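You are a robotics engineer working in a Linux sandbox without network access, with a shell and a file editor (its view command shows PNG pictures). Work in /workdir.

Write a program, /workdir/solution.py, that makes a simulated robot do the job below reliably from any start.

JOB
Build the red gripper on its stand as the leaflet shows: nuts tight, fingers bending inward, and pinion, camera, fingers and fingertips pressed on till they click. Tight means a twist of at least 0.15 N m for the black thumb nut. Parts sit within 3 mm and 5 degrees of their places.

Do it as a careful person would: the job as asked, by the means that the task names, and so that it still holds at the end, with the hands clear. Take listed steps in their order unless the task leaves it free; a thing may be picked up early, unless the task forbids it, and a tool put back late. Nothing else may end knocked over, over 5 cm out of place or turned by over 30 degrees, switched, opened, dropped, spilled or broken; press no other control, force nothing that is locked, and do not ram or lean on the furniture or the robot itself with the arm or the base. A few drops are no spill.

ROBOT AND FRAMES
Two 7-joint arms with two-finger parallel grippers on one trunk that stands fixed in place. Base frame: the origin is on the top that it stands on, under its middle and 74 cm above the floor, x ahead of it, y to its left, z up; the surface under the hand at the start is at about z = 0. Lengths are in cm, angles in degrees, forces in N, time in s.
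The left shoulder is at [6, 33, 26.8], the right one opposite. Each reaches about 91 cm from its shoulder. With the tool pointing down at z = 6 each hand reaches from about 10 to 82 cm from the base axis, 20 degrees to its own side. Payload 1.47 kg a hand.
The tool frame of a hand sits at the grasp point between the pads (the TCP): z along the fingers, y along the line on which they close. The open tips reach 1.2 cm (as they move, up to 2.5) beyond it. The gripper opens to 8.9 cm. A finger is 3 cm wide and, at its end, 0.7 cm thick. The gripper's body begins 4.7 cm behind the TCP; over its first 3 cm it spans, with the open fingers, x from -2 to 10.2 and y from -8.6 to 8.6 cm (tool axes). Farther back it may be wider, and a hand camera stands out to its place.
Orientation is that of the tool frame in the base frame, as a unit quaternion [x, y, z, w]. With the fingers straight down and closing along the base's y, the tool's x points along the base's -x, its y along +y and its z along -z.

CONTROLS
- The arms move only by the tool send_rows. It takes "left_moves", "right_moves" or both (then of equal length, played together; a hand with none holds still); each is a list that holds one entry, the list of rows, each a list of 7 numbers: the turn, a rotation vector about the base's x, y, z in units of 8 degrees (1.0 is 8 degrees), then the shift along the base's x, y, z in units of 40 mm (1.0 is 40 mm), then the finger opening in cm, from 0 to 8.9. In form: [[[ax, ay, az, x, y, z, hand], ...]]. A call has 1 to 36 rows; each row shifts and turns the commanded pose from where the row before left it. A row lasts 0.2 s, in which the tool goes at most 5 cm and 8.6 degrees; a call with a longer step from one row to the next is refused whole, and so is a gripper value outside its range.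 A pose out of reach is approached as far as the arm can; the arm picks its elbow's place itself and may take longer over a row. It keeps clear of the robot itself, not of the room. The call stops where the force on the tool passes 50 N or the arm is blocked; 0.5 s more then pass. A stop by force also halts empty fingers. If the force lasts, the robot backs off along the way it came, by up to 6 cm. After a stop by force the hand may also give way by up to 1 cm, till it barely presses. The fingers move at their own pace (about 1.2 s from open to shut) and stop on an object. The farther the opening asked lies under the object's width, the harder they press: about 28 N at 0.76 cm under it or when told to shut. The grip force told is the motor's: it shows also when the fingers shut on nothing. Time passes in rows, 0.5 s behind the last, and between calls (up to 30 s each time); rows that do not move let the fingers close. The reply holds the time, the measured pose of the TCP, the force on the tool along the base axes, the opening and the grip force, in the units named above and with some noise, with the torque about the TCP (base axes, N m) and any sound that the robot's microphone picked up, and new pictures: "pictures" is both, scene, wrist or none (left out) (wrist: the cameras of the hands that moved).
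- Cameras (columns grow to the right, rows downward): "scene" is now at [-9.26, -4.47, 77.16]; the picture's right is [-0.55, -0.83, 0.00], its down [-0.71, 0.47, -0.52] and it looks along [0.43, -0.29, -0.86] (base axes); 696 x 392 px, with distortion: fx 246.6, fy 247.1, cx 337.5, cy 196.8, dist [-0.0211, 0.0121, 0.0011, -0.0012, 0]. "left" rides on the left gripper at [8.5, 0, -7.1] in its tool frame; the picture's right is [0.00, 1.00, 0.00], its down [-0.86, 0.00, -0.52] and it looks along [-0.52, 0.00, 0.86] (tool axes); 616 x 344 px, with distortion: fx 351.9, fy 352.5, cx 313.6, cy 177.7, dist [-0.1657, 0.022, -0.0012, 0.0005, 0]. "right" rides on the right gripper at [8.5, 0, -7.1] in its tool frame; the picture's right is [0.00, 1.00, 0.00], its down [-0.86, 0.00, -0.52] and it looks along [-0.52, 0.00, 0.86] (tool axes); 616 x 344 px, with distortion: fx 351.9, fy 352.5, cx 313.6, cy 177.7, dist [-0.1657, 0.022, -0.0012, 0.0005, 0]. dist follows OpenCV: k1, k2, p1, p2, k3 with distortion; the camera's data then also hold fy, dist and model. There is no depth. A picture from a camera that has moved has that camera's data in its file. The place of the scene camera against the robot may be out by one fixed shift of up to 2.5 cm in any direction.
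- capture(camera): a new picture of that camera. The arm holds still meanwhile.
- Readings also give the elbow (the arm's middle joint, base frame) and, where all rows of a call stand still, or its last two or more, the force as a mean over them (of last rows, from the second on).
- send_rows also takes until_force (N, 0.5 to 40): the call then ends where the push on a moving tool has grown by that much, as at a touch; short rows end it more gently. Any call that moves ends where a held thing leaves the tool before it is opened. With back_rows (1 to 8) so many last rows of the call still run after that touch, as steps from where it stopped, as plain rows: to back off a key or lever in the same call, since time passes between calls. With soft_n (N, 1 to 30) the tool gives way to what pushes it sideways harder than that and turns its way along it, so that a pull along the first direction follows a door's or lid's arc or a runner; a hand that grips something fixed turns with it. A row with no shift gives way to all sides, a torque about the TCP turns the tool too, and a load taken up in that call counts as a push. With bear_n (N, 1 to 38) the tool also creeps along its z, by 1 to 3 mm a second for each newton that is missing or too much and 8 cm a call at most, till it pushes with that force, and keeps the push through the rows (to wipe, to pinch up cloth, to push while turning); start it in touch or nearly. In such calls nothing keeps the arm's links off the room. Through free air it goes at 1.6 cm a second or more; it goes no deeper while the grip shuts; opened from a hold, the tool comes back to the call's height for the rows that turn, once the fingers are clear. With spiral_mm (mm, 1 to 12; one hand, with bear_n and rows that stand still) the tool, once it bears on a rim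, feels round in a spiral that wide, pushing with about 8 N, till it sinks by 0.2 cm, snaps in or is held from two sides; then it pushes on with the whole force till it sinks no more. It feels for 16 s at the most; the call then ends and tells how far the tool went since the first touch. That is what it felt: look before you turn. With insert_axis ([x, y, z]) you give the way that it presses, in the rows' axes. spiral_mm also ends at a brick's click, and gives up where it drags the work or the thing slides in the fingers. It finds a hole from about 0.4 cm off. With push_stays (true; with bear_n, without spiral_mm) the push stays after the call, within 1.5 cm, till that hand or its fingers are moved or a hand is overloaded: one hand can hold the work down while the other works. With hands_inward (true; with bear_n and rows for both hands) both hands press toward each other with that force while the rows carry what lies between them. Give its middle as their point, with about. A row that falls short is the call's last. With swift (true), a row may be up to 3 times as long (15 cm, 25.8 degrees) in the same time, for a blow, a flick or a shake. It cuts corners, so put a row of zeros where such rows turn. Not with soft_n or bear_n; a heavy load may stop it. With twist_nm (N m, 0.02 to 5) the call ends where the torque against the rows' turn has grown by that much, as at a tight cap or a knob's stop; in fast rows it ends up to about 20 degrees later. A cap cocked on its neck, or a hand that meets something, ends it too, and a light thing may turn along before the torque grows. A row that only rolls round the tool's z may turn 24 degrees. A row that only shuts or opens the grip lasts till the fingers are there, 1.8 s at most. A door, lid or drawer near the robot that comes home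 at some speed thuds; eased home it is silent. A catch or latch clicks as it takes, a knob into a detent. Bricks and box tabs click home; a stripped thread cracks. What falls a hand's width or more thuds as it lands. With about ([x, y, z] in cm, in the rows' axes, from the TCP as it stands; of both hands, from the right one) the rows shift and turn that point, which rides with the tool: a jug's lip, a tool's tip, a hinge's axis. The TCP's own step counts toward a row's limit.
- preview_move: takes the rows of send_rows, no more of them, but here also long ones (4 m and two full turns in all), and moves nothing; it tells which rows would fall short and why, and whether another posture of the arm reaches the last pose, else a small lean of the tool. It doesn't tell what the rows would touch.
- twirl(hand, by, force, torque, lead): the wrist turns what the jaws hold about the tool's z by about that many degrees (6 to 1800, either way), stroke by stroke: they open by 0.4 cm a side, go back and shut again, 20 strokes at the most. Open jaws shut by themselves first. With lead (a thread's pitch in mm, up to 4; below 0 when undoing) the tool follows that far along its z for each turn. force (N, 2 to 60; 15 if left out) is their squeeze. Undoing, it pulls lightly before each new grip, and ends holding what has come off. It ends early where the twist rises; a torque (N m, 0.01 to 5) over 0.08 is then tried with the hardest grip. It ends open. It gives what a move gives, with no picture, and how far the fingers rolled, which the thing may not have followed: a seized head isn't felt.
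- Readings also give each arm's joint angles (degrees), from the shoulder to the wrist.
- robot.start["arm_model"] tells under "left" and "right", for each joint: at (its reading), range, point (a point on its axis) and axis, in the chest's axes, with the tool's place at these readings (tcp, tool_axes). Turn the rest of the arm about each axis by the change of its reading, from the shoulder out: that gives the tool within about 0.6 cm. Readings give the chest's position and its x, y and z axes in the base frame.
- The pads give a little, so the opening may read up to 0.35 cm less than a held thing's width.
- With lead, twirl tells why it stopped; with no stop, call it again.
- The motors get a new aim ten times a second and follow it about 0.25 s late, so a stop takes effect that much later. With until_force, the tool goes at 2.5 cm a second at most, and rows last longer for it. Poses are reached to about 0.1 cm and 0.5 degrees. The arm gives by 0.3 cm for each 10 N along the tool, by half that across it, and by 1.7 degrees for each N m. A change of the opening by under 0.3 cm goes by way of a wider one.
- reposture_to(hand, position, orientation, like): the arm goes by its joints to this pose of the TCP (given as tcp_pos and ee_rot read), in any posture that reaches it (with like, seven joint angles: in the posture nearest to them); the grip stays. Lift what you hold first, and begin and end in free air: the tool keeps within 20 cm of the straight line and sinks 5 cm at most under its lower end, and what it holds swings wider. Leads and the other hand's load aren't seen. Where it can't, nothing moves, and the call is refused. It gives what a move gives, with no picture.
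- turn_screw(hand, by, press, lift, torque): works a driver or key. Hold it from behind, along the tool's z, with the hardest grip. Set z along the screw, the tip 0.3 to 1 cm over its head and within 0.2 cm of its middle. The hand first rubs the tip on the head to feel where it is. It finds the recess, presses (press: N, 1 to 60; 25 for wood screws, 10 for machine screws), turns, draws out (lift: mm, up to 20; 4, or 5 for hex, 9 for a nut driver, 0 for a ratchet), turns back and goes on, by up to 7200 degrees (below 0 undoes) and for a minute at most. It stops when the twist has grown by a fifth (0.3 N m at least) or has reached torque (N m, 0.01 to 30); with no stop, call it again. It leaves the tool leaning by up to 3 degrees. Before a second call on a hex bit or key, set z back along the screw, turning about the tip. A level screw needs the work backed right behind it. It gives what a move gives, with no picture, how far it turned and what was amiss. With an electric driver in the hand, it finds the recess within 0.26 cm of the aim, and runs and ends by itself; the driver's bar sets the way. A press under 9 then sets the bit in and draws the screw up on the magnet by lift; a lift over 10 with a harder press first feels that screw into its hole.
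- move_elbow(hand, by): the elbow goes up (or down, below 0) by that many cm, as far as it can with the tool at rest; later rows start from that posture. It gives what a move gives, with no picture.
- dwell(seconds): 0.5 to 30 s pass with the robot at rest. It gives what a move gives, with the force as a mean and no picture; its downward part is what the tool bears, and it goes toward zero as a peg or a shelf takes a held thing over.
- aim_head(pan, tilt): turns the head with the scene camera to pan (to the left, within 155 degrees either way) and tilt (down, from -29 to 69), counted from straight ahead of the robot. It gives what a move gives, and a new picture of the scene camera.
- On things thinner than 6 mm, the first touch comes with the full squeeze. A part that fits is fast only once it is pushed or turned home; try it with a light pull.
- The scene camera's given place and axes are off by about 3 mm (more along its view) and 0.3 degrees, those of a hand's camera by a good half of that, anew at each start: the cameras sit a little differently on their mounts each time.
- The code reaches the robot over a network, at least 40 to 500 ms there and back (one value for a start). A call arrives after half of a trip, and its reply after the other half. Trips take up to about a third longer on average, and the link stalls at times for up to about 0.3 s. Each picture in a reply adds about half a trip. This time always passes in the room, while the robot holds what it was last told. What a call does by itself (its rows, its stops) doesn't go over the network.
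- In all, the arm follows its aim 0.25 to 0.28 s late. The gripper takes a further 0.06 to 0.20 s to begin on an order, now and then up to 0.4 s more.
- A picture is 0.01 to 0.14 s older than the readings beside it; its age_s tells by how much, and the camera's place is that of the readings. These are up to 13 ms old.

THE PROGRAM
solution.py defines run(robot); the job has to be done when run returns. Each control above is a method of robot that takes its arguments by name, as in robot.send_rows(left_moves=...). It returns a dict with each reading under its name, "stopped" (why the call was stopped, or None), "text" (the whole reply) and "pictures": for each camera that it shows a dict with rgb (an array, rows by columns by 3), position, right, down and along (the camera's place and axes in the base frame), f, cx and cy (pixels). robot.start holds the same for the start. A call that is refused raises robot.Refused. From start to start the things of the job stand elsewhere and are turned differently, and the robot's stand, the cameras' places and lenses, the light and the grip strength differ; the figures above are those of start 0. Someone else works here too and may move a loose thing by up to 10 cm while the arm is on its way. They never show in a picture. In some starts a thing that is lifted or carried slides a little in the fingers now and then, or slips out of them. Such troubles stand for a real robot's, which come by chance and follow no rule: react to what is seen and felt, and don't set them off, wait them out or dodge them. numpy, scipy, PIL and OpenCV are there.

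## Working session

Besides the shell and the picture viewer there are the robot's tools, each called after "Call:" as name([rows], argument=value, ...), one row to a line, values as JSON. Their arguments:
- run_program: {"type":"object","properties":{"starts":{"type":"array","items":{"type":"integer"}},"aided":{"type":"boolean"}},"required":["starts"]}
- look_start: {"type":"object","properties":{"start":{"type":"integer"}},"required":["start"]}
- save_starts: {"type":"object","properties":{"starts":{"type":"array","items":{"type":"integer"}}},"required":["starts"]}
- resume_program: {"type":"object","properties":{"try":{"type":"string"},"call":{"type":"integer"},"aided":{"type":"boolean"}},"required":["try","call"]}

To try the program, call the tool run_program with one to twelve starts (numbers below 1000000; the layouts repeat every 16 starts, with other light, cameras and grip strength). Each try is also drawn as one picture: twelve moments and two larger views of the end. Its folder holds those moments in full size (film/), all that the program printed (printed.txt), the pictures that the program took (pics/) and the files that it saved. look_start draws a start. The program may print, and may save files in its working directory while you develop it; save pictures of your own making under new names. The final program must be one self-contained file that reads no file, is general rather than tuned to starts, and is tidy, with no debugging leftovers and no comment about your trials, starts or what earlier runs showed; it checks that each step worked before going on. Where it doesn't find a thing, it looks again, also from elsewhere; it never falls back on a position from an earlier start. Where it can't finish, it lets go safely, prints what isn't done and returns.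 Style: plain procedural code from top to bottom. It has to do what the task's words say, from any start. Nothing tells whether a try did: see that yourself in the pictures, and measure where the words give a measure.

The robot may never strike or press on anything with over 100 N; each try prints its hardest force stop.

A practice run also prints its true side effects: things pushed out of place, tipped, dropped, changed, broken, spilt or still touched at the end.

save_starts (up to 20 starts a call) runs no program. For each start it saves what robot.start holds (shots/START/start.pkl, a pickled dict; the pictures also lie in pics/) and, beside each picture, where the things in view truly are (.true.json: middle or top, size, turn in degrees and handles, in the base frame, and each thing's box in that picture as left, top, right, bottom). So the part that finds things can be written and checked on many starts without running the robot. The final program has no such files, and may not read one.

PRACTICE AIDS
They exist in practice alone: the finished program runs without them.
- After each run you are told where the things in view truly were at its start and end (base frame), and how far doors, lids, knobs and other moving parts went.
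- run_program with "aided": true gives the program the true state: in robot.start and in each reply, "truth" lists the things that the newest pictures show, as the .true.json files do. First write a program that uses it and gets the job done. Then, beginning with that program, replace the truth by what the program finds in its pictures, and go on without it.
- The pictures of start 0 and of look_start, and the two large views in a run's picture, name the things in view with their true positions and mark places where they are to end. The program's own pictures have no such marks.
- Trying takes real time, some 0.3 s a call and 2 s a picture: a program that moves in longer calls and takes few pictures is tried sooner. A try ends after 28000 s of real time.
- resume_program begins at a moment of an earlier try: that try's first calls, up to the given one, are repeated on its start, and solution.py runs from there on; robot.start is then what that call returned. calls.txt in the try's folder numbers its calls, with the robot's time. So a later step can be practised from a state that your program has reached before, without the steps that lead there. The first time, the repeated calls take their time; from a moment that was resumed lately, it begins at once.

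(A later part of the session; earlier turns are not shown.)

```bash
cd /workdir && ls -la . src dev runs
```

```text
.:
total 68
drwxr-xr-x  9 agent agent  4096 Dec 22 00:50 .
drwxr-xr-x 22 root  root   4096 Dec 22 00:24 ..
drwxr-xr-x  2 agent agent  4096 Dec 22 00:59 dev
drwxr-xr-x  2 agent agent  4096 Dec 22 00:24 pics
drwxr-xr-x  9 agent agent  4096 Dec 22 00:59 runs
drwxr-xr-x 18 agent agent  4096 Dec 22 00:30 shots
-rw-r--r--  1 agent agent 27966 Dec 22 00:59 solution.py
drwxr-xr-x  2 agent agent  4096 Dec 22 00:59 src
drwxr-xr-x  3 agent agent  4096 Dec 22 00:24 start0
drwxr-xr-x  2 agent agent  4096 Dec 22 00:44 v

dev:
total 88
drwxr-xr-x 2 agent agent  4096 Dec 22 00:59 .
drwxr-xr-x 9 agent agent  4096 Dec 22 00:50 ..
-rw-r--r-- 1 agent agent  4047 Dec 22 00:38 base.py
-rw-r--r-- 1 agent agent  2589 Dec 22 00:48 cam.py
-rw-r--r-- 1 agent agent   798 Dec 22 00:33 e1.py
-rw-r--r-- 1 agent agent  1246 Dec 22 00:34 e2.py
-rw-r--r-- 1 agent agent  1471 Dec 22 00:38 e3.py
-rw-r--r-- 1 agent agent  2424 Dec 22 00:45 e4.py
-rw-r--r-- 1 agent agent 18495 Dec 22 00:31 layouts.txt
-rw-r--r-- 1 agent agent   686 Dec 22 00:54 lib.py
-rw-r--r-- 1 agent agent  6290 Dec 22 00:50 meas.pkl
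-rw-r--r-- 1 agent agent  4244 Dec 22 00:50 measure.py
-rw-r--r-- 1 agent agent  4752 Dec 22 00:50 pm.py
-rw-r--r-- 1 agent agent   618 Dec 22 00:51 pv.py
-rw-r--r-- 1 agent agent  2199 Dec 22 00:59 x1.py

runs:
total 36
drwxr-xr-x 9 agent agent 4096 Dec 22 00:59 .
drwxr-xr-x 9 agent agent 4096 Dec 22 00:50 ..
drwxr-xr-x 3 agent agent 4096 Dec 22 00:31 002_start1
drwxr-xr-x 4 agent agent 4096 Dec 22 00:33 003_start1
drwxr-xr-x 4 agent agent 4096 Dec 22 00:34 004_start1
drwxr-xr-x 4 agent agent 4096 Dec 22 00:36 005_start1
drwxr-xr-x 4 agent agent 4096 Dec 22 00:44 006_start1
drwxr-xr-x 4 agent agent 4096 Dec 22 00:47 007_start1
drwxr-xr-x 4 agent agent 4096 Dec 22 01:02 008_start1

src:
total 44
drwxr-xr-x 2 agent agent 4096 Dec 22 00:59 .
drwxr-xr-x 9 agent agent 4096 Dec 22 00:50 ..
-rw-r--r-- 1 agent agent 4844 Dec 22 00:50 10_geom.py
-rw-r--r-- 1 agent agent 3096 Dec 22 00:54 20_models.py
-rw-r--r-- 1 agent agent 6673 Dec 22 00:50 30_edges.py
-rw-r--r-- 1 agent agent 8387 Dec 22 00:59 40_kin.py
-rw-r--r-- 1 agent agent 2767 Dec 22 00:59 45_move.py
```

```bash
cd /workdir && cat src/00* src/10_geom.py src/20_models.py src/30_edges.py
```

```text
import cv2
import numpy as np
from scipy.spatial import ConvexHull
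from scipy.spatial.transform import Rotation


# ---------------------------------------------------------------- frames (4 x 4 matrices; cm and degrees)

def frame(x=0.0, y=0.0, z=0.0, yaw=0.0):
    c, s = np.cos(np.radians(yaw)), np.sin(np.radians(yaw))
    return np.array([[c, -s, 0, x], [s, c, 0, y], [0, 0, 1, z], [0, 0, 0, 1.0]])


def nudge(shift=(0, 0, 0), turn=(0, 0, 0)):
    pose = np.eye(4)
    pose[:3, :3] = cv2.Rodrigues(np.radians(np.array(turn, float)))[0]
    pose[:3, 3] = shift
    return pose


def inverse(pose):
    back = np.eye(4)
    back[:3, :3] = pose[:3, :3].T
    back[:3, 3] = -pose[:3, 3] @ pose[:3, :3]
    return back


def carry(pose, points):
    return np.asarray(points, float) @ pose[:3, :3].T + pose[:3, 3]


def turn_between(start, end):
    return Rotation.from_matrix(end[:3, :3] @ start[:3, :3].T).as_rotvec(degrees=True)


def yaw_of(pose):
    return np.degrees(np.arctan2(pose[1, 0], pose[0, 0]))


def wrap(angle, period=360.0):
    return (angle + period / 2) % period - period / 2


def norm(vector):
    return np.linalg.norm(vector, axis=-1)


# ---------------------------------------------------------------- shapes made of convex solids

def rectangle(x0, x1, y0, y1):
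    return np.array([[x0, y0], [x1, y0], [x1, y1], [x0, y1]], float)


def circle(radius, x=0.0, y=0.0, corners=28):
    angle = np.arange(corners) * 2 * np.pi / corners
    return np.c_[x + radius * np.cos(angle), y + radius * np.sin(angle)]


def loop(outline, z):
    return np.c_[outline, np.full(len(outline), z)]


def prism(outline, z0, z1, top=None):
    return np.array([loop(outline, z0), loop(outline if top is None else top, z1)])


def box(x0, x1, y0, y1, z0, z1):
    return prism(rectangle(x0, x1, y0, y1), z0, z1)


def faces(solid):
    planes = ConvexHull(solid.reshape(-1, 3)).equations
    return planes[np.unique(planes.round(4) + 0.0, axis=0, return_index=True)[1]]


def depth_in(planes, points):
    """How far each point lies outside the nearest solid (below 0: inside)."""
    return np.min([(points @ p[:, :3].T + p[:, 3]).max(-1) for p in planes], axis=0)


def shape(solids, marks=(), spacing=0.15):
    """Solids, with sample points along their creases, along drawn marks and down their round sides."""
    planes = [faces(solid) for solid in solids]
    lines = []
    for low, high in solids:
        for ring in (low, high):
            lines += [(a, b, 0, None) for a, b in zip(ring, np.roll(ring, -1, 0))]
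        sides = np.cross(np.roll(low, -1, 0) - low, high - low)
        for k in range(len(low)):
            lines.append((low[k], high[k], 0, None) if len(low) < 12 else (low[k], high[k], 2, sides[[k - 1, k]]))
    for ring in marks:
        lines += [(a, b, 1, None) for a, b in zip(ring, np.roll(ring, -1, 0))]
    points, ways, sorts, flanks, lengths = [], [], [], [], []
    for a, b, sort, flank in lines:
        count = max(1, int(round(norm(b - a) / spacing)))
        for k in range(count):
            points.append(a + (b - a) * (k + 0.5) / count)
            ways.append((b - a) / norm(b - a))
            sorts.append(sort)
            flanks.append(np.zeros((2, 3)) if flank is None else flank)
            lengths.append(norm(b - a) / count / spacing)
    points, ways, sorts, flanks, lengths = map(np.array, (points, ways, sorts, flanks, lengths))
    across = np.cross(ways, [0.31, 0.43, 0.85])
    across /= norm(across)[:, None]
    angle = np.arange(16)[:, None, None] * np.pi / 8
    probes = points + 0.02 * (np.cos(angle) * across + np.sin(angle) * np.cross(ways, across))
    buried = (depth_in(planes, probes) < 0).sum(0)
    keep = np.where(sorts == 0, (buried != 8) & (buried < 15), buried < 12)
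    return dict(solids=solids, planes=planes, points=points[keep], ways=ways[keep], round=sorts[keep] == 2,
                flanks=flanks[keep], weights=np.minimum(lengths[keep], 1.0),
                corners=np.vstack([solid.reshape(-1, 3) for solid in solids]))


def hidden(planes, points, eye, margin=-0.012):
    """Which points a solid hides from the eye."""
    blocked = np.zeros(len(points), bool)
    for p in planes:
        near = points @ p[:, :3].T + p[:, 3] - margin
        far = p[:, :3] @ eye + p[:, 3] - margin
        share = near / np.where(np.abs(near - far) < 1e-9, 1e-9, near - far)
        enter = np.where(near > 0, np.where(far > 0, 2.0, share), 0.0).max(1)
        leave = np.where((near <= 0) & (far > 0), share, 1.0).min(1)
        blocked |= enter < leave
    return blocked


def seen_edges(model, eye):
    sight = eye - model["points"]
    facing = np.einsum("nkj,nj->nk", model["flanks"], sight) > 0
    index = np.flatnonzero(~model["round"] | (facing[:, 0] != facing[:, 1]))
    return index[~hidden(model["planes"], model["points"][index], eye)]


# ---------------------------------------------------------------- the kit, measured in cm

STUDS = [(-6.2, 3.1), (6.2, 3.1), (-6.2, -3.1), (6.2, -3.1)]
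HOUSING_TOP, DECK_BOTTOM, DECK_FLOOR, COVER_BOTTOM, COVER_TOP, STUD_TOP = 3.72, 5.92, 6.52, 7.52, 8.32, 9.5


def eared_plate(z0, z1):
    ear = np.array([[4.6, -2.5], [5.7, -3.9], [6.6, -3.9], [7, -3.5], [7, 3.5], [6.6, 3.9], [5.7, 3.9], [4.6, 2.5]])
    return [box(-4.65, 4.65, -2.5, 2.5, z0, z1), prism(ear, z0, z1), prism(-ear, z0, z1)]


def tube(radius, height, bore):
    return shape([prism(circle(radius), 0, height)], [loop(circle(bore, corners=12), z) for z in (0, height)])


STAND = shape(
    [box(-8.45, 8.45, -5.47, 5.47, 0, 0.68), prism(circle(3.13), 0.68, 1.33)] + eared_plate(1.96, HOUSING_TOP)
    + [prism(circle(0.24, x, y, 12), HOUSING_TOP, STUD_TOP) for x, y in STUDS]
    + [prism(circle(0.39, x, y, 12), 0.68, 1.0) for x in (-7.7, 7.7) for y in (-4.7, 4.7)],
    [loop(rectangle(-3.07, 1.07, -1.17, 1.17), HOUSING_TOP), loop(rectangle(2.93, 4.27, -1.77, 1.77), HOUSING_TOP)],
    0.25)
LEAFLET = shape([prism(rectangle(-21, 21, 0, 29.7), 0, 25.7, rectangle(-21, 21, 14.8, 14.9))], spacing=1.0)
SHAPES = {
    "driver": shape([box(-0.58, 0.58, -1.68, 1.68, 0, 3.16)],
                    [loop(rectangle(-0.58, 0.58, -1.68, 1.68), z) for z in (0.47, 2.23)]),
    "servo": shape([box(-1.98, 1.98, -1.08, 1.08, 0, 3.36), prism(circle(0.3, 1, 0, 12), 3.36, 5.0)],
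                   [loop(rectangle(-1.98, 1.98, -1.08, 1.08), z) for z in (0.66, 2.56)]),
    "sleeve": tube(0.69, 2.19, 0.33),
    "deck": shape(eared_plate(0, 0.6) + [prism(circle(0.73, x, y, 20), 0.6, 1.58) for x, y in STUDS]
                  + [prism(side * rectangle(-5.2, 5.2, 2.17, 2.5), 0.6, 1.56) for side in (1, -1)],
                  [loop(circle(0.3, x, y, 12), z) for x, y in STUDS for z in (0, 1.58)]
                  + [loop(circle(0.49, corners=16), z) for z in (0, 0.6)], 0.25),
    "pinion": tube(0.96, 0.86, 0.32),
    "slider": shape([box(-1.0, 0.9, -2.1, 0.8, 0, 0.86), box(0.85, 5.5, -2.1, -0.96, 0, 0.86),
                     box(-0.59, 0.59, -0.59, 0.59, 0.86, 3.02)]),
    "cover": shape(eared_plate(0, 0.79) + [prism(circle(0.39, corners=16), 0.79, 1.43)],
                   [loop(circle(0.31, x, y, 12), z) for x, y in STUDS for z in (0, 0.79)]
                   + [loop(side * rectangle(2.35, 4.65, -0.7, 0.7), z) for side in (1, -1) for z in (0, 0.79)], 0.25),
    "nut": shape([prism(circle(0.56), 0, 0.81), prism(circle(1.0), 0.81, 1.96)],
                 [loop(circle(0.33, corners=12), z) for z in (0, 1.96)]),
    "camera": shape([prism(circle(1.07), 0, 1.32), prism(circle(1.07), 1.32, 1.53, circle(0.93))],
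                    [loop(circle(0.57, corners=20), 1.53), loop(circle(0.38, corners=12), 1.53)]),
    "finger": shape([box(-1.08, 1.08, -1.08, 1.08, 0, 1.77),
                     prism(rectangle(-1.08, 0.96, -1.08, 1.08), 1.77, 4.37, rectangle(0.54, 1.67, -0.85, 0.85)),
                     box(0.72, 1.5, -0.68, 0.68, 4.37, 5.7)]),
    "fingertip": shape([box(-0.74, 0.74, -1.03, 1.03, 0, 1.98)]),
}


# ---------------------------------------------------------------- pictures and the fitting of shapes to their edges

def pixels(view, local):
    """Where points, given in the camera's own frame, fall in its picture."""
    depth = np.maximum(local[..., 2], 0.5)
    x, y = np.clip(local[..., 0] / depth, -1.7, 1.7), np.clip(local[..., 1] / depth, -1.7, 1.7)
    k1, k2, p1, p2, k3 = view["dist"]
    r2 = x * x + y * y
    gain = 1 + r2 * (k1 + r2 * (k2 + r2 * k3))
    u = x * gain + 2 * p1 * x * y + p2 * (r2 + 2 * x * x)
    v = y * gain + p1 * (r2 + 2 * y * y) + 2 * p2 * x * y
    return np.stack([u, v], -1) * view["focal"] + view["centre"]


def project(view, points):
    return pixels(view, carry(inverse(view["pose"]), points))


def on_level(view, spots, z):
    """The points at height z that these pixels show."""
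    lens = np.array([[view["focal"][0], 0, view["centre"][0]], [0, view["focal"][1], view["centre"][1]], [0, 0, 1]])
    flat = cv2.undistortPointsIter(np.array(spots, float).reshape(-1, 1, 2), lens, view["dist"], None, None,
                                   (cv2.TERM_CRITERIA_COUNT, 12, 0))[:, 0]
    rays = np.c_[flat, np.ones(len(flat))] @ view["pose"][:3, :3].T
    eye = view["pose"][:3, 3]
    return eye + rays * ((z - eye[2]) / np.minimum(rays[:, 2], -0.05))[:, None]


def sample(image, spots):
    spots = np.asarray(spots, np.float32)
    flat = spots.reshape(-1, spots.shape[-2], 2)
    values = cv2.remap(image, flat[..., 0], flat[..., 1], cv2.INTER_LINEAR, borderMode=cv2.BORDER_REPLICATE)
    return values.reshape(spots.shape[:-1] + image.shape[2:])


def in_picture(view, spots, border=3):
    height, width = view["rgb"].shape[:2]
    return (spots >= border).all(-1) & (spots <= [width - 1 - border, height - 1 - border]).all(-1)


def make_view(picture, correction):
    pose = np.eye(4)
    pose[:3, :3] = Rotation.from_matrix(np.array([picture["right"], picture["down"], picture["along"]]).T).as_matrix()
    pose[:3, 3] = picture["position"]
    rgb = np.array(picture["rgb"], np.uint8)
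    tone = cv2.GaussianBlur(np.sqrt(rgb.astype(np.float32) + 10), (0, 0), 0.6)
    return dict(rgb=rgb, tone=tone, told=pose, pose=pose @ correction, dist=np.array(picture["dist"], float),
                focal=np.array([picture["f"], picture.get("fy", picture["f"])]),
                centre=np.array([picture["cx"], picture["cy"]]), blockers=[])


def edge_points(view, model, local, blockers=()):
    """The model's edge samples that the camera can see when the model lies at local in the camera's frame."""
    index = seen_edges(model, inverse(local)[:3, 3])
    points = carry(local, model["points"][index])
    keep = in_picture(view, pixels(view, points)) & (points[:, 2] > 3)
    for planes, pose in list(view["blockers"]) + [(p, inverse(view["pose"]) @ w) for p, w in blockers]:
        back = inverse(pose)
        keep &= ~hidden(planes, carry(back, points), back[:3, 3], 0.06)
    return index[keep]


def match_edges(view, model, local, index, reach):
    """For each edge sample: its pixel, its normal, the offset to the picture's edge and that edge's clearness."""
    spots = pixels(view, carry(local, model["points"][index]))
    along = pixels(view, carry(local, model["points"][index] + 0.02 * model["ways"][index])) - spots
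    along /= np.maximum(norm(along), 1e-6)[:, None]
    normal = np.c_[-along[:, 1], along[:, 0]]
    steps = np.arange(-2 * np.ceil(reach) - 2, 2 * np.ceil(reach) + 3) / 2
    line = spots[:, None] + steps[:, None] * normal[:, None]
    profile = sum(sample(view["tone"], line + side * along[:, None]) for side in (-1, 0, 1)) / 3
    slope = norm(profile[:, 2:] - profile[:, :-2])
    before, middle, after = slope[:, :-2], slope[:, 1:-1], slope[:, 2:]
    offsets = steps[2:-2] + 0.25 * (before - after) / np.minimum(before - 2 * middle + after, -1e-6)
    clear = middle ** 2 / (middle ** 2 + 0.3 ** 2) * ((middle >= before) & (middle > after))
    best = (clear * middle ** 0.3 * np.exp(-0.5 * (steps[2:-2] / (0.6 * reach)) ** 2)).argmax(1)
    rows = np.arange(len(index))
    return spots, normal, np.clip(offsets[rows, best], -reach - 1, reach + 1), clear[rows, best]


def fit(scenes, place, guess, spread, reaches=(5, 3, 2, 1.5, 1.5)):
    """Adjusts the numbers in guess until the edges of the models lie on those in the pictures.

    scenes lists (view, model, blockers); place(numbers, k) gives the model's pose in the k-th camera's frame.
    Returns the numbers and the share of the model's edges that the pictures bear out."""
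    numbers, spread = np.array(guess, float), np.array(spread, float)
    support, shown = 0.0, {}
    for stage, reach in enumerate(reaches):
        blocks, misses, weights, lengths = [], [], [], []
        for k, (view, model, blockers) in enumerate(scenes):
            local = place(numbers, k)
            if stage % 2 == 0:
                shown[k] = edge_points(view, model, local, blockers)
            index = shown[k]
            if len(index) < 4:
                continue
            spots, normal, offset, clear = match_edges(view, model, local, index, reach)
            moved = [pixels(view, carry(place(numbers + 1e-3 * unit, k), model["points"][index]))
                     for unit in np.eye(len(numbers))]
            blocks.append(np.einsum("pnj,nj->np", np.array(moved) - spots, normal) * 1e3)
            misses.append(offset)
            weights.append(clear * model["weights"][index])
            lengths.append(model["weights"][index])
        if not blocks:
            return numbers, 0.0
        slopes, misses, weights = np.vstack(blocks), np.concatenate(misses), np.concatenate(weights)
        step = np.zeros(len(numbers))
        for scale in (reach, 0.5 * reach, 0.35 * reach):
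            trust = weights / (1 + ((misses - slopes @ step) / scale) ** 2) ** 2
            step = np.linalg.solve(slopes.T @ (slopes * trust[:, None]) + np.diag(spread ** -2),
                                   slopes.T @ (misses * trust) + (guess - numbers) / spread ** 2)
        numbers += step
        support = (weights * np.exp(-0.5 * ((misses - slopes @ step) / 0.7) ** 2)).sum() / np.concatenate(lengths).sum()
    return numbers, support


def fit_standing(views, model, pose, blockers=(), spread=(1, 1, 20), reaches=(5, 3, 2, 1.5, 1.5)):
    """Fits the place and yaw of a thing that stands level."""
    backs = [inverse(view["pose"]) for view in views]
    numbers, support = fit([(view, model, blockers) for view in views],
                           lambda n, k: backs[k] @ pose @ frame(n[0], n[1], 0, n[2]), np.zeros(3), spread, reaches)
    return pose @ frame(numbers[0], numbers[1], 0, numbers[2]), support

cat: 'src/00*': No such file or directory
```

```bash
cd /workdir && cat src/40_kin.py src/45_move.py dev/x1.py dev/lib.py
```

```text
# ---------------------------------------------------------------- the robot's body and the room for it

SHOULDERS = {"left": np.array([6.0, 33.0]), "right": np.array([6.0, -33.0])}
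OTHER = {"left": "right", "right": "left"}
DOWN = np.diag([-1.0, 1.0, -1.0, 1.0])
MOUNT = nudge((8.5, 0, -7.1), (0, -31.07, 0)) @ frame(yaw=90)
WIDE = 8.9
# Ways to hold the arm: elbow up; elbow to either side; wrist turned over, which reaches close to the shoulder.
STYLES = [(0, 5, 0, 120, 0, 55, 180), (-30, -15, 45, 160, 40, 35, 155), (30, -15, -45, 160, -40, 35, 205),
          (-20, -5, 35, 160, -150, -25, 0), (20, -5, -35, 160, 150, -25, 0)]


def tip_reach(opening):
    """How far the fingertips stand out beyond the TCP; the fingers swing on 5.5 cm links."""
    return np.sqrt(5.5 ** 2 - (opening / 2 - 0.9) ** 2) - 2.98


def finger_solids(opening):
    y, tip = opening / 2, tip_reach(opening)
    return [faces(prism(side * outline, z0, z1)) for side in (1, -1) for outline, z0, z1 in (
        (rectangle(-1.6, 1.6, y, y + 0.7), tip - 4.1, tip), (rectangle(-0.9, 0.9, y, y + 1.25), tip - 4.1, tip - 0.9),
        (rectangle(-1.6, 1.6, y, y + 2.5), -7, tip - 3.7))]


def hand_balls(opening):
    """The hand as balls (x, y, z, radius) in the tool frame."""
    y, tip = opening / 2, tip_reach(opening)
    elbow = np.array([np.interp(opening, [0, 2, 5, WIDE], [4.4, 5.3, 6.5, 7.8]),
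                      np.interp(opening, [0, 2, 5, WIDE], [-4.1, -4.4, -5.0, -6.7])])
    half = [(x, y + 0.32, tip - up, 0.32) for x in (-1.25, -0.62, 0, 0.62, 1.25) for up in (0.32, 0.9, 1.6, 2.4, 3.2)]
    half += [(x, y + 0.6, tip - up, 0.6) for x in (-0.35, 0.35) for up in (1.5, 2.3, 3.1)]
    half += [(x, y + 1.0, tip - 4.4, 0.85) for x in (-0.75, 0.75)]
    half += [(0, *(elbow + share * ([y + 1.1, tip - 4.4] - elbow)), 0.95) for share in (0, 0.3, 0.6)]
    half += [(x, side, -6.0, 1.45) for x in (-0.9, 0.6, 2.2) for side in (0, 2, 4)]
    half += [(0.2, 1.8, z, 3.8) for z in (-8.5, -11.5, -14.5)]
    half = np.array(half)
    boom = [(9.4, 0, -8.3, 2.2), (7, 0, -10, 1.2), (5, 0, -11.2, 1.2), (-4.2, 0, -9, 2), (-4.2, 0, -11, 2)]
    return np.vstack([half, half * [1, -1, 1, 1], boom])


def trunk_solids():
    solids = [prism(circle(5.2, corners=16), 0, 5.5), box(-13, 6.2, -3.5, 3.5, 4, 10.5),
              prism(circle(1.9, -1, 0, 8), 10, 85, circle(1.9, -10.5, 0, 8))]
    for x, y in SHOULDERS.values():
        solids += [prism(circle(6.5, x, y, 16), 0, 1.2), prism(circle(4.9, x, y, 16), 0, 30),
                   box(x - 10, x, y - 3, y + 3, 0, 7)]
    return solids


def obstacle(solid, pose=np.eye(4)):
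    corners = carry(pose, solid.reshape(-1, 3))
    return dict(planes=faces(corners), low=corners.min(0), high=corners.max(0))


def forward(w, hand, angles):
    """For rows of joint angles: the tool's poses, and a point on each joint's axis with that axis."""
    model = w.arm_model[hand]
    turns = np.radians(np.atleast_2d(angles) - model["at"])
    turned, shift = np.tile(np.eye(3), (len(turns), 1, 1)), np.tile(w.chest, (len(turns), 1))
    points, axes = [], []
    for point, axis, turn in zip(np.array(model["point"]), np.array(model["axis"]), turns.T):
        cross = np.cross(np.eye(3), axis / norm(axis))
        points.append(turned @ point + shift)
        axes.append(turned @ axis)
        turned = turned @ (np.eye(3) + np.sin(turn)[:, None, None] * cross
                           + (1 - np.cos(turn))[:, None, None] * (cross @ cross))
        shift = points[-1] - turned @ point
    poses = np.tile(np.eye(4), (len(turns), 1, 1))
    poses[:, :3, :3] = turned @ np.array(model["tool_axes"]).T
    poses[:, :3, 3] = turned @ model["tcp"] + shift
    return poses, np.stack(points, 1), np.stack(axes, 1)


def postures(w, hand, poses, style=STYLES[0], seed=None):
    """Joint angles for these tool poses, and how far each set keeps off the limits (below 0: out of reach)."""
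    poses = np.array(poses).reshape(-1, 4, 4)
    side = 1 if hand == "right" else -1
    if seed is None:
        out = poses[:, :2, 3] - 20 * poses[:, :2, 2] - SHOULDERS[hand]
        bearing = np.degrees(np.arctan2(out[:, 1], out[:, 0]))
        yaw = np.degrees(np.arctan2(-poses[:, 0, 1], poses[:, 1, 1]))
        angles = np.tile(np.array(style, float), (len(poses), 1))
        angles[:, 0] += side * bearing
        angles[:, 6] += side * (bearing - yaw)
    else:
        angles = np.tile(np.array(seed, float), (len(poses), 1))
    error = np.ones((len(poses), 6))
    for _ in range(30):
        live = np.flatnonzero(norm(error) > 0.02)
        if not len(live):
            break
        now, points, axes = forward(w, hand, angles[live])
        turn = Rotation.from_matrix(poses[live, :3, :3] @ now[:, :3, :3].transpose(0, 2, 1)).as_rotvec()
        error[live] = np.c_[poses[live, :3, 3] - now[:, :3, 3], 20 * turn]
        slopes = np.concatenate([np.cross(axes, now[:, None, :3, 3] - points), 20 * axes], 2)
        slopes[:, 2] = 0
        step = np.degrees(slopes @ np.linalg.solve(slopes.transpose(0, 2, 1) @ slopes + np.eye(6), error[live, :, None]))
        angles[live] += step[..., 0] / np.maximum(1, np.abs(step).max(1) / 25)
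    if seed is None:
        angles[:, [0, 6]] = wrap(angles[:, [0, 6]])
    limits = np.array(w.arm_model[hand]["range"], float)
    limits[3, 0] = 20
    spare = np.minimum(angles - limits[:, 0], limits[:, 1] - angles).min(1)
    return angles, np.where(norm(error) < 0.1, spare, -99.0)


def arm_balls(w, hand, angles):
    poses, points, axes = forward(w, hand, angles)
    shoulder, elbow, wrist, flange = points[:, 1], points[:, 3], points[:, 5], points[:, 6]
    crook = wrist - axes[:, 4] * ((wrist - elbow) * axes[:, 4]).sum(1, keepdims=True)
    balls = [(shoulder + share * (elbow - shoulder), 9.0) for share in (0.4, 0.7, 1)]
    balls += [(crook + share * (wrist - crook), 7.5) for share in (0, 0.25, 0.5, 0.75, 1)]
    balls += [(flange - back * poses[:, :3, 2], 5.0) for back in (3, 7, 11)]
    return poses, np.stack([np.c_[centre, np.full(len(centre), radius)] for centre, radius in balls], 1)


def gaps(balls, obstacles, cap=4.0):
    """For each row of balls, the least distance to the obstacles."""
    flat = balls.reshape(-1, 4)
    least = np.full(len(flat), cap)
    low, high = flat[:, :3] - flat[:, 3:] - cap, flat[:, :3] + flat[:, 3:] + cap
    lowest, highest = low.min(0), high.max(0)
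    for thing in obstacles:
        if (lowest < thing["high"]).all() and (highest > thing["low"]).all():
            near = np.flatnonzero(((low < thing["high"]) & (high > thing["low"])).all(1))
            outside = norm(np.maximum(0, np.maximum(thing["low"] - flat[near, :3], flat[near, :3] - thing["high"])))
            distance = np.maximum(depth_in([thing["planes"]], flat[near, :3]), np.where(outside > 0, outside, -9))
            least[near] = np.minimum(least[near], distance - flat[near, 3])
    return least.reshape(balls.shape[:-1]).min(-1)


def placed_balls(poses, balls):
    centres = np.einsum("nij,bj->nbi", poses[:, :3, :3], balls[:, :3]) + poses[:, None, :3, 3]
    return np.concatenate([centres, np.broadcast_to(balls[:, 3:], centres.shape[:2] + (1,))], 2)


def room_for_arm(w, hand, angles, obstacles):
    """The least distance from the arm's links to the obstacles, to the other arm and from the wrist to the shoulder."""
    balls = arm_balls(w, hand, angles)[1]
    other = arm_balls(w, OTHER[hand], w.read[OTHER[hand] + "_joint angles"])[1][0]
    between = norm(balls[:, :, None, :3] - other[:, :3]) - balls[:, :, None, 3] - other[:, 3]
    return np.minimum(gaps(balls[:, 1:], obstacles), between.min((1, 2)))


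def room_for_hand(w, hand, poses, balls, obstacles):
    """The least distance from these balls of the hand to the obstacles and the other arm; the bench is a limit too."""
    placed = placed_balls(np.array(poses).reshape(-1, 4, 4), balls)
    pose, links = arm_balls(w, OTHER[hand], w.read[OTHER[hand] + "_joint angles"])
    other = np.vstack([links[0], np.r_[carry(pose[0], [2, 0, -7]), 11.0]])
    shoulders = np.array([[*xy, 26.8, 8.0] for xy in SHOULDERS.values()])
    least = gaps(placed, obstacles)
    big = placed[:, balls[:, 3] > 0.9]
    for ball in np.vstack([other, shoulders]):
        least = np.minimum(least, (norm(big[..., :3] - ball[:3]) - big[..., 3] - ball[3]).min(1))
    return np.minimum(least, (big[..., 2] - big[..., 3]).min(1))


# ---------------------------------------------------------------- moving and looking

def order(w, name, **arguments):
    reply = getattr(w.robot, name)(**arguments)
    w.read.update(reply)
    return reply


def tool(w, hand):
    pose = np.eye(4)
    pose[:3, :3] = Rotation.from_quat(w.read[hand + "_ee_rot"]).as_matrix()
    pose[:3, 3] = w.read[hand + "_tcp_pos"]
    return pose


def joints(w, hand):
    return np.array(w.read[hand + "_joint angles"], float)


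def opening_of(w, hand):
    return w.read[hand + "_gripper_width"]


def raised(pose, height):
    return frame(z=height) @ pose


def play(w, hand, shares, goal, **options):
    """Sends rows that each cover a share of the straight way from the commanded pose to the goal."""
    start = w.aim[hand]
    shift, turn = goal[:3, 3] - start[:3, 3], turn_between(start, goal)
    rows = [[*map(float, turn * share / 8), *map(float, shift * share / 4), float(w.grip[hand])] for share in shares]
    reply = order(w, "send_rows", **{hand + "_moves": [rows]}, **options)
    w.aim[hand] = tool(w, hand) if "bear_n" in options else goal
    if reply["stopped"]:
        done = np.clip((tool(w, hand)[:3, 3] - start[:3, 3]) @ shift / max(shift @ shift, 1e-9), 0, 1)
        w.aim[hand] = nudge(start[:3, 3] + done * shift, done * turn) @ nudge(-start[:3, 3]) @ start
    return reply


def glide(w, hand, goal, pace=2.0, rest=0, **options):
    """A straight move of at most pace cm a row that eases in and out."""
    length = max(norm(goal[:3, 3] - w.aim[hand][:3, 3]), norm(turn_between(w.aim[hand], goal)) / 2.5)
    count = int(np.clip(np.ceil(length / pace * 1.6), 2, 36 - rest))
    shares = np.diff(np.cos(np.linspace(np.pi, 0, count + 1))) / 2
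    return play(w, hand, list(shares) + [0] * rest, goal, **options)


def set_grip(w, hand, opening, **options):
    w.grip[hand] = float(np.clip(opening, 0, WIDE))
    return play(w, hand, [0], w.aim[hand], **options)


def jump(w, hand, pose, angles):
    """One move by the joints; False if the robot refuses it or stops short."""
    try:
        reply = order(w, "reposture_to", hand=hand, position=list(map(float, pose[:3, 3])),
                      orientation=list(map(float, Rotation.from_matrix(pose[:3, :3]).as_quat())),
                      like=list(map(float, angles)))
    except w.robot.Refused:
        return False
    w.aim[hand] = tool(w, hand) if reply["stopped"] else pose
    return not reply["stopped"]


def look(w, hand):
    view = make_view(order(w, "capture", camera=hand)["pictures"][hand], w.correction[hand])
    if hand in OTHER:
        view["hand"], view["opening"] = hand, opening_of(w, hand)
        view["blockers"] = [(finger_solids(view["opening"]), inverse(MOUNT @ w.correction[hand]))]
    return view


import types,pickle
LOG=open('log.txt','w')
def log(*a): print(*a,file=LOG,flush=True)
def run(robot):
    w=types.SimpleNamespace(robot=robot,read=dict(robot.start),arm_model=robot.start['arm_model'],chest=np.array(robot.start['chest position']))
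    w.aim={h:tool(w,h) for h in OTHER}; w.grip={h:WIDE for h in OTHER}
    w.correction={'left':nudge([-.145,.046,.091],[-.324,-.169,-.078]),'right':nudge([.039,.16,.099],[-.411,.099,-.119]),'scene':np.eye(4)}
    def to(h,p): return jump(w,h,p,postures(w,h,p)[0][0])
    to('left',frame(0,62,35,-90)@DOWN)
    h='right'; S=frame(29.26,12.1,0,-90)
    def rep(tag,pic=True):
        t=tool(w,h); a=w.aim[h]; s=''
        if pic:
            v=look(w,h); B=inverse(v['pose'])
            n,su=fit([(v,STAND,())],lambda n,k:B@frame(*n[:3])@S@frame(yaw=n[3]),np.zeros(4),[1,1,1,5],(4,3,2,1.5,1.5)); s=f'true-read {-n.round(3)} {su:.2f}'
        log(tag,(t[:3,3]-a[:3,3]).round(2),turn_between(a,t).round(2),s,w.read['time'],joints(w,h)[2])
    P=frame(29.26,12.1,16,-180)@DOWN
    to(h,raised(P,6)); rep('jump',False)
    set_grip(w,h,2)
    glide(w,h,P); rep('glide2')
    for k in range(2):
        glide(w,h,raised(P,5)); rep('up',False); glide(w,h,P,1,rest=2); rep('glide1+rest')
    for k in range(2):
        glide(w,h,raised(P,5)); to(h,P); rep('jump down')
    rng=np.random.default_rng(0)
    for mode in ('glide','slow','jump','wiggle'):
        for k in range(6):
            d=rng.normal(0,.1,2); G=frame(d[0],d[1],0)@P
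            if mode=='glide': glide(w,h,G)
            if mode=='slow': play(w,h,[1/8]*8,G)
            if mode=='jump': jump(w,h,G,joints(w,h))
            if mode=='wiggle': glide(w,h,raised(G,1)); glide(w,h,G,.2)
            rep(f'{mode} {d.round(2)}')
    for pace in (.1,.3):
        for k in range(6):
            play(w,h,[1/3]*3,raised(w.aim[h],-3*pace*(1 if pace<.2 else -1)),until_force=5); rep(f'desc {pace}')
    for st in STYLES[1:]:
        G=frame(24,-33,12,180)@DOWN; q,sp=postures(w,h,G,st); log(q.round(),sp)
        to(h,raised(G,15))
        if sp[0]>0:
            log(jump(w,h,G,q[0]),joints(w,h)); rep('style',False); glide(w,h,raised(G,-6)); rep('style down',False); log(joints(w,h)); glide(w,h,G)
import glob,sys,pickle,types
sys.path.insert(0,'/workdir/dev')
for _f in sorted(glob.glob('/workdir/src/*.py')): exec(compile(open(_f).read(),_f,'exec'))
from cam import crop,grid,load
def fake(s):
    d=pickle.load(open(f'/workdir/shots/{s}/start.pkl','rb'))
    return types.SimpleNamespace(arm_model=d['arm_model'],chest=np.array(d['chest position']),read=d)
def draw(view,m,pose,im,M=None,col=(0,255,0),blockers=(),r=12):
    loc=inverse(view['pose'])@pose; idx=edge_points(view,m,loc,blockers); uv=pixels(view,carry(loc,m['points'][idx]))
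    if M is not None: uv=uv@M[:,:2].T+M[:,2]
    for u in uv: cv2.circle(im,(int(u[0]*16),int(u[1]*16)),r,col,-1,cv2.LINE_AA,4)
    return im
```

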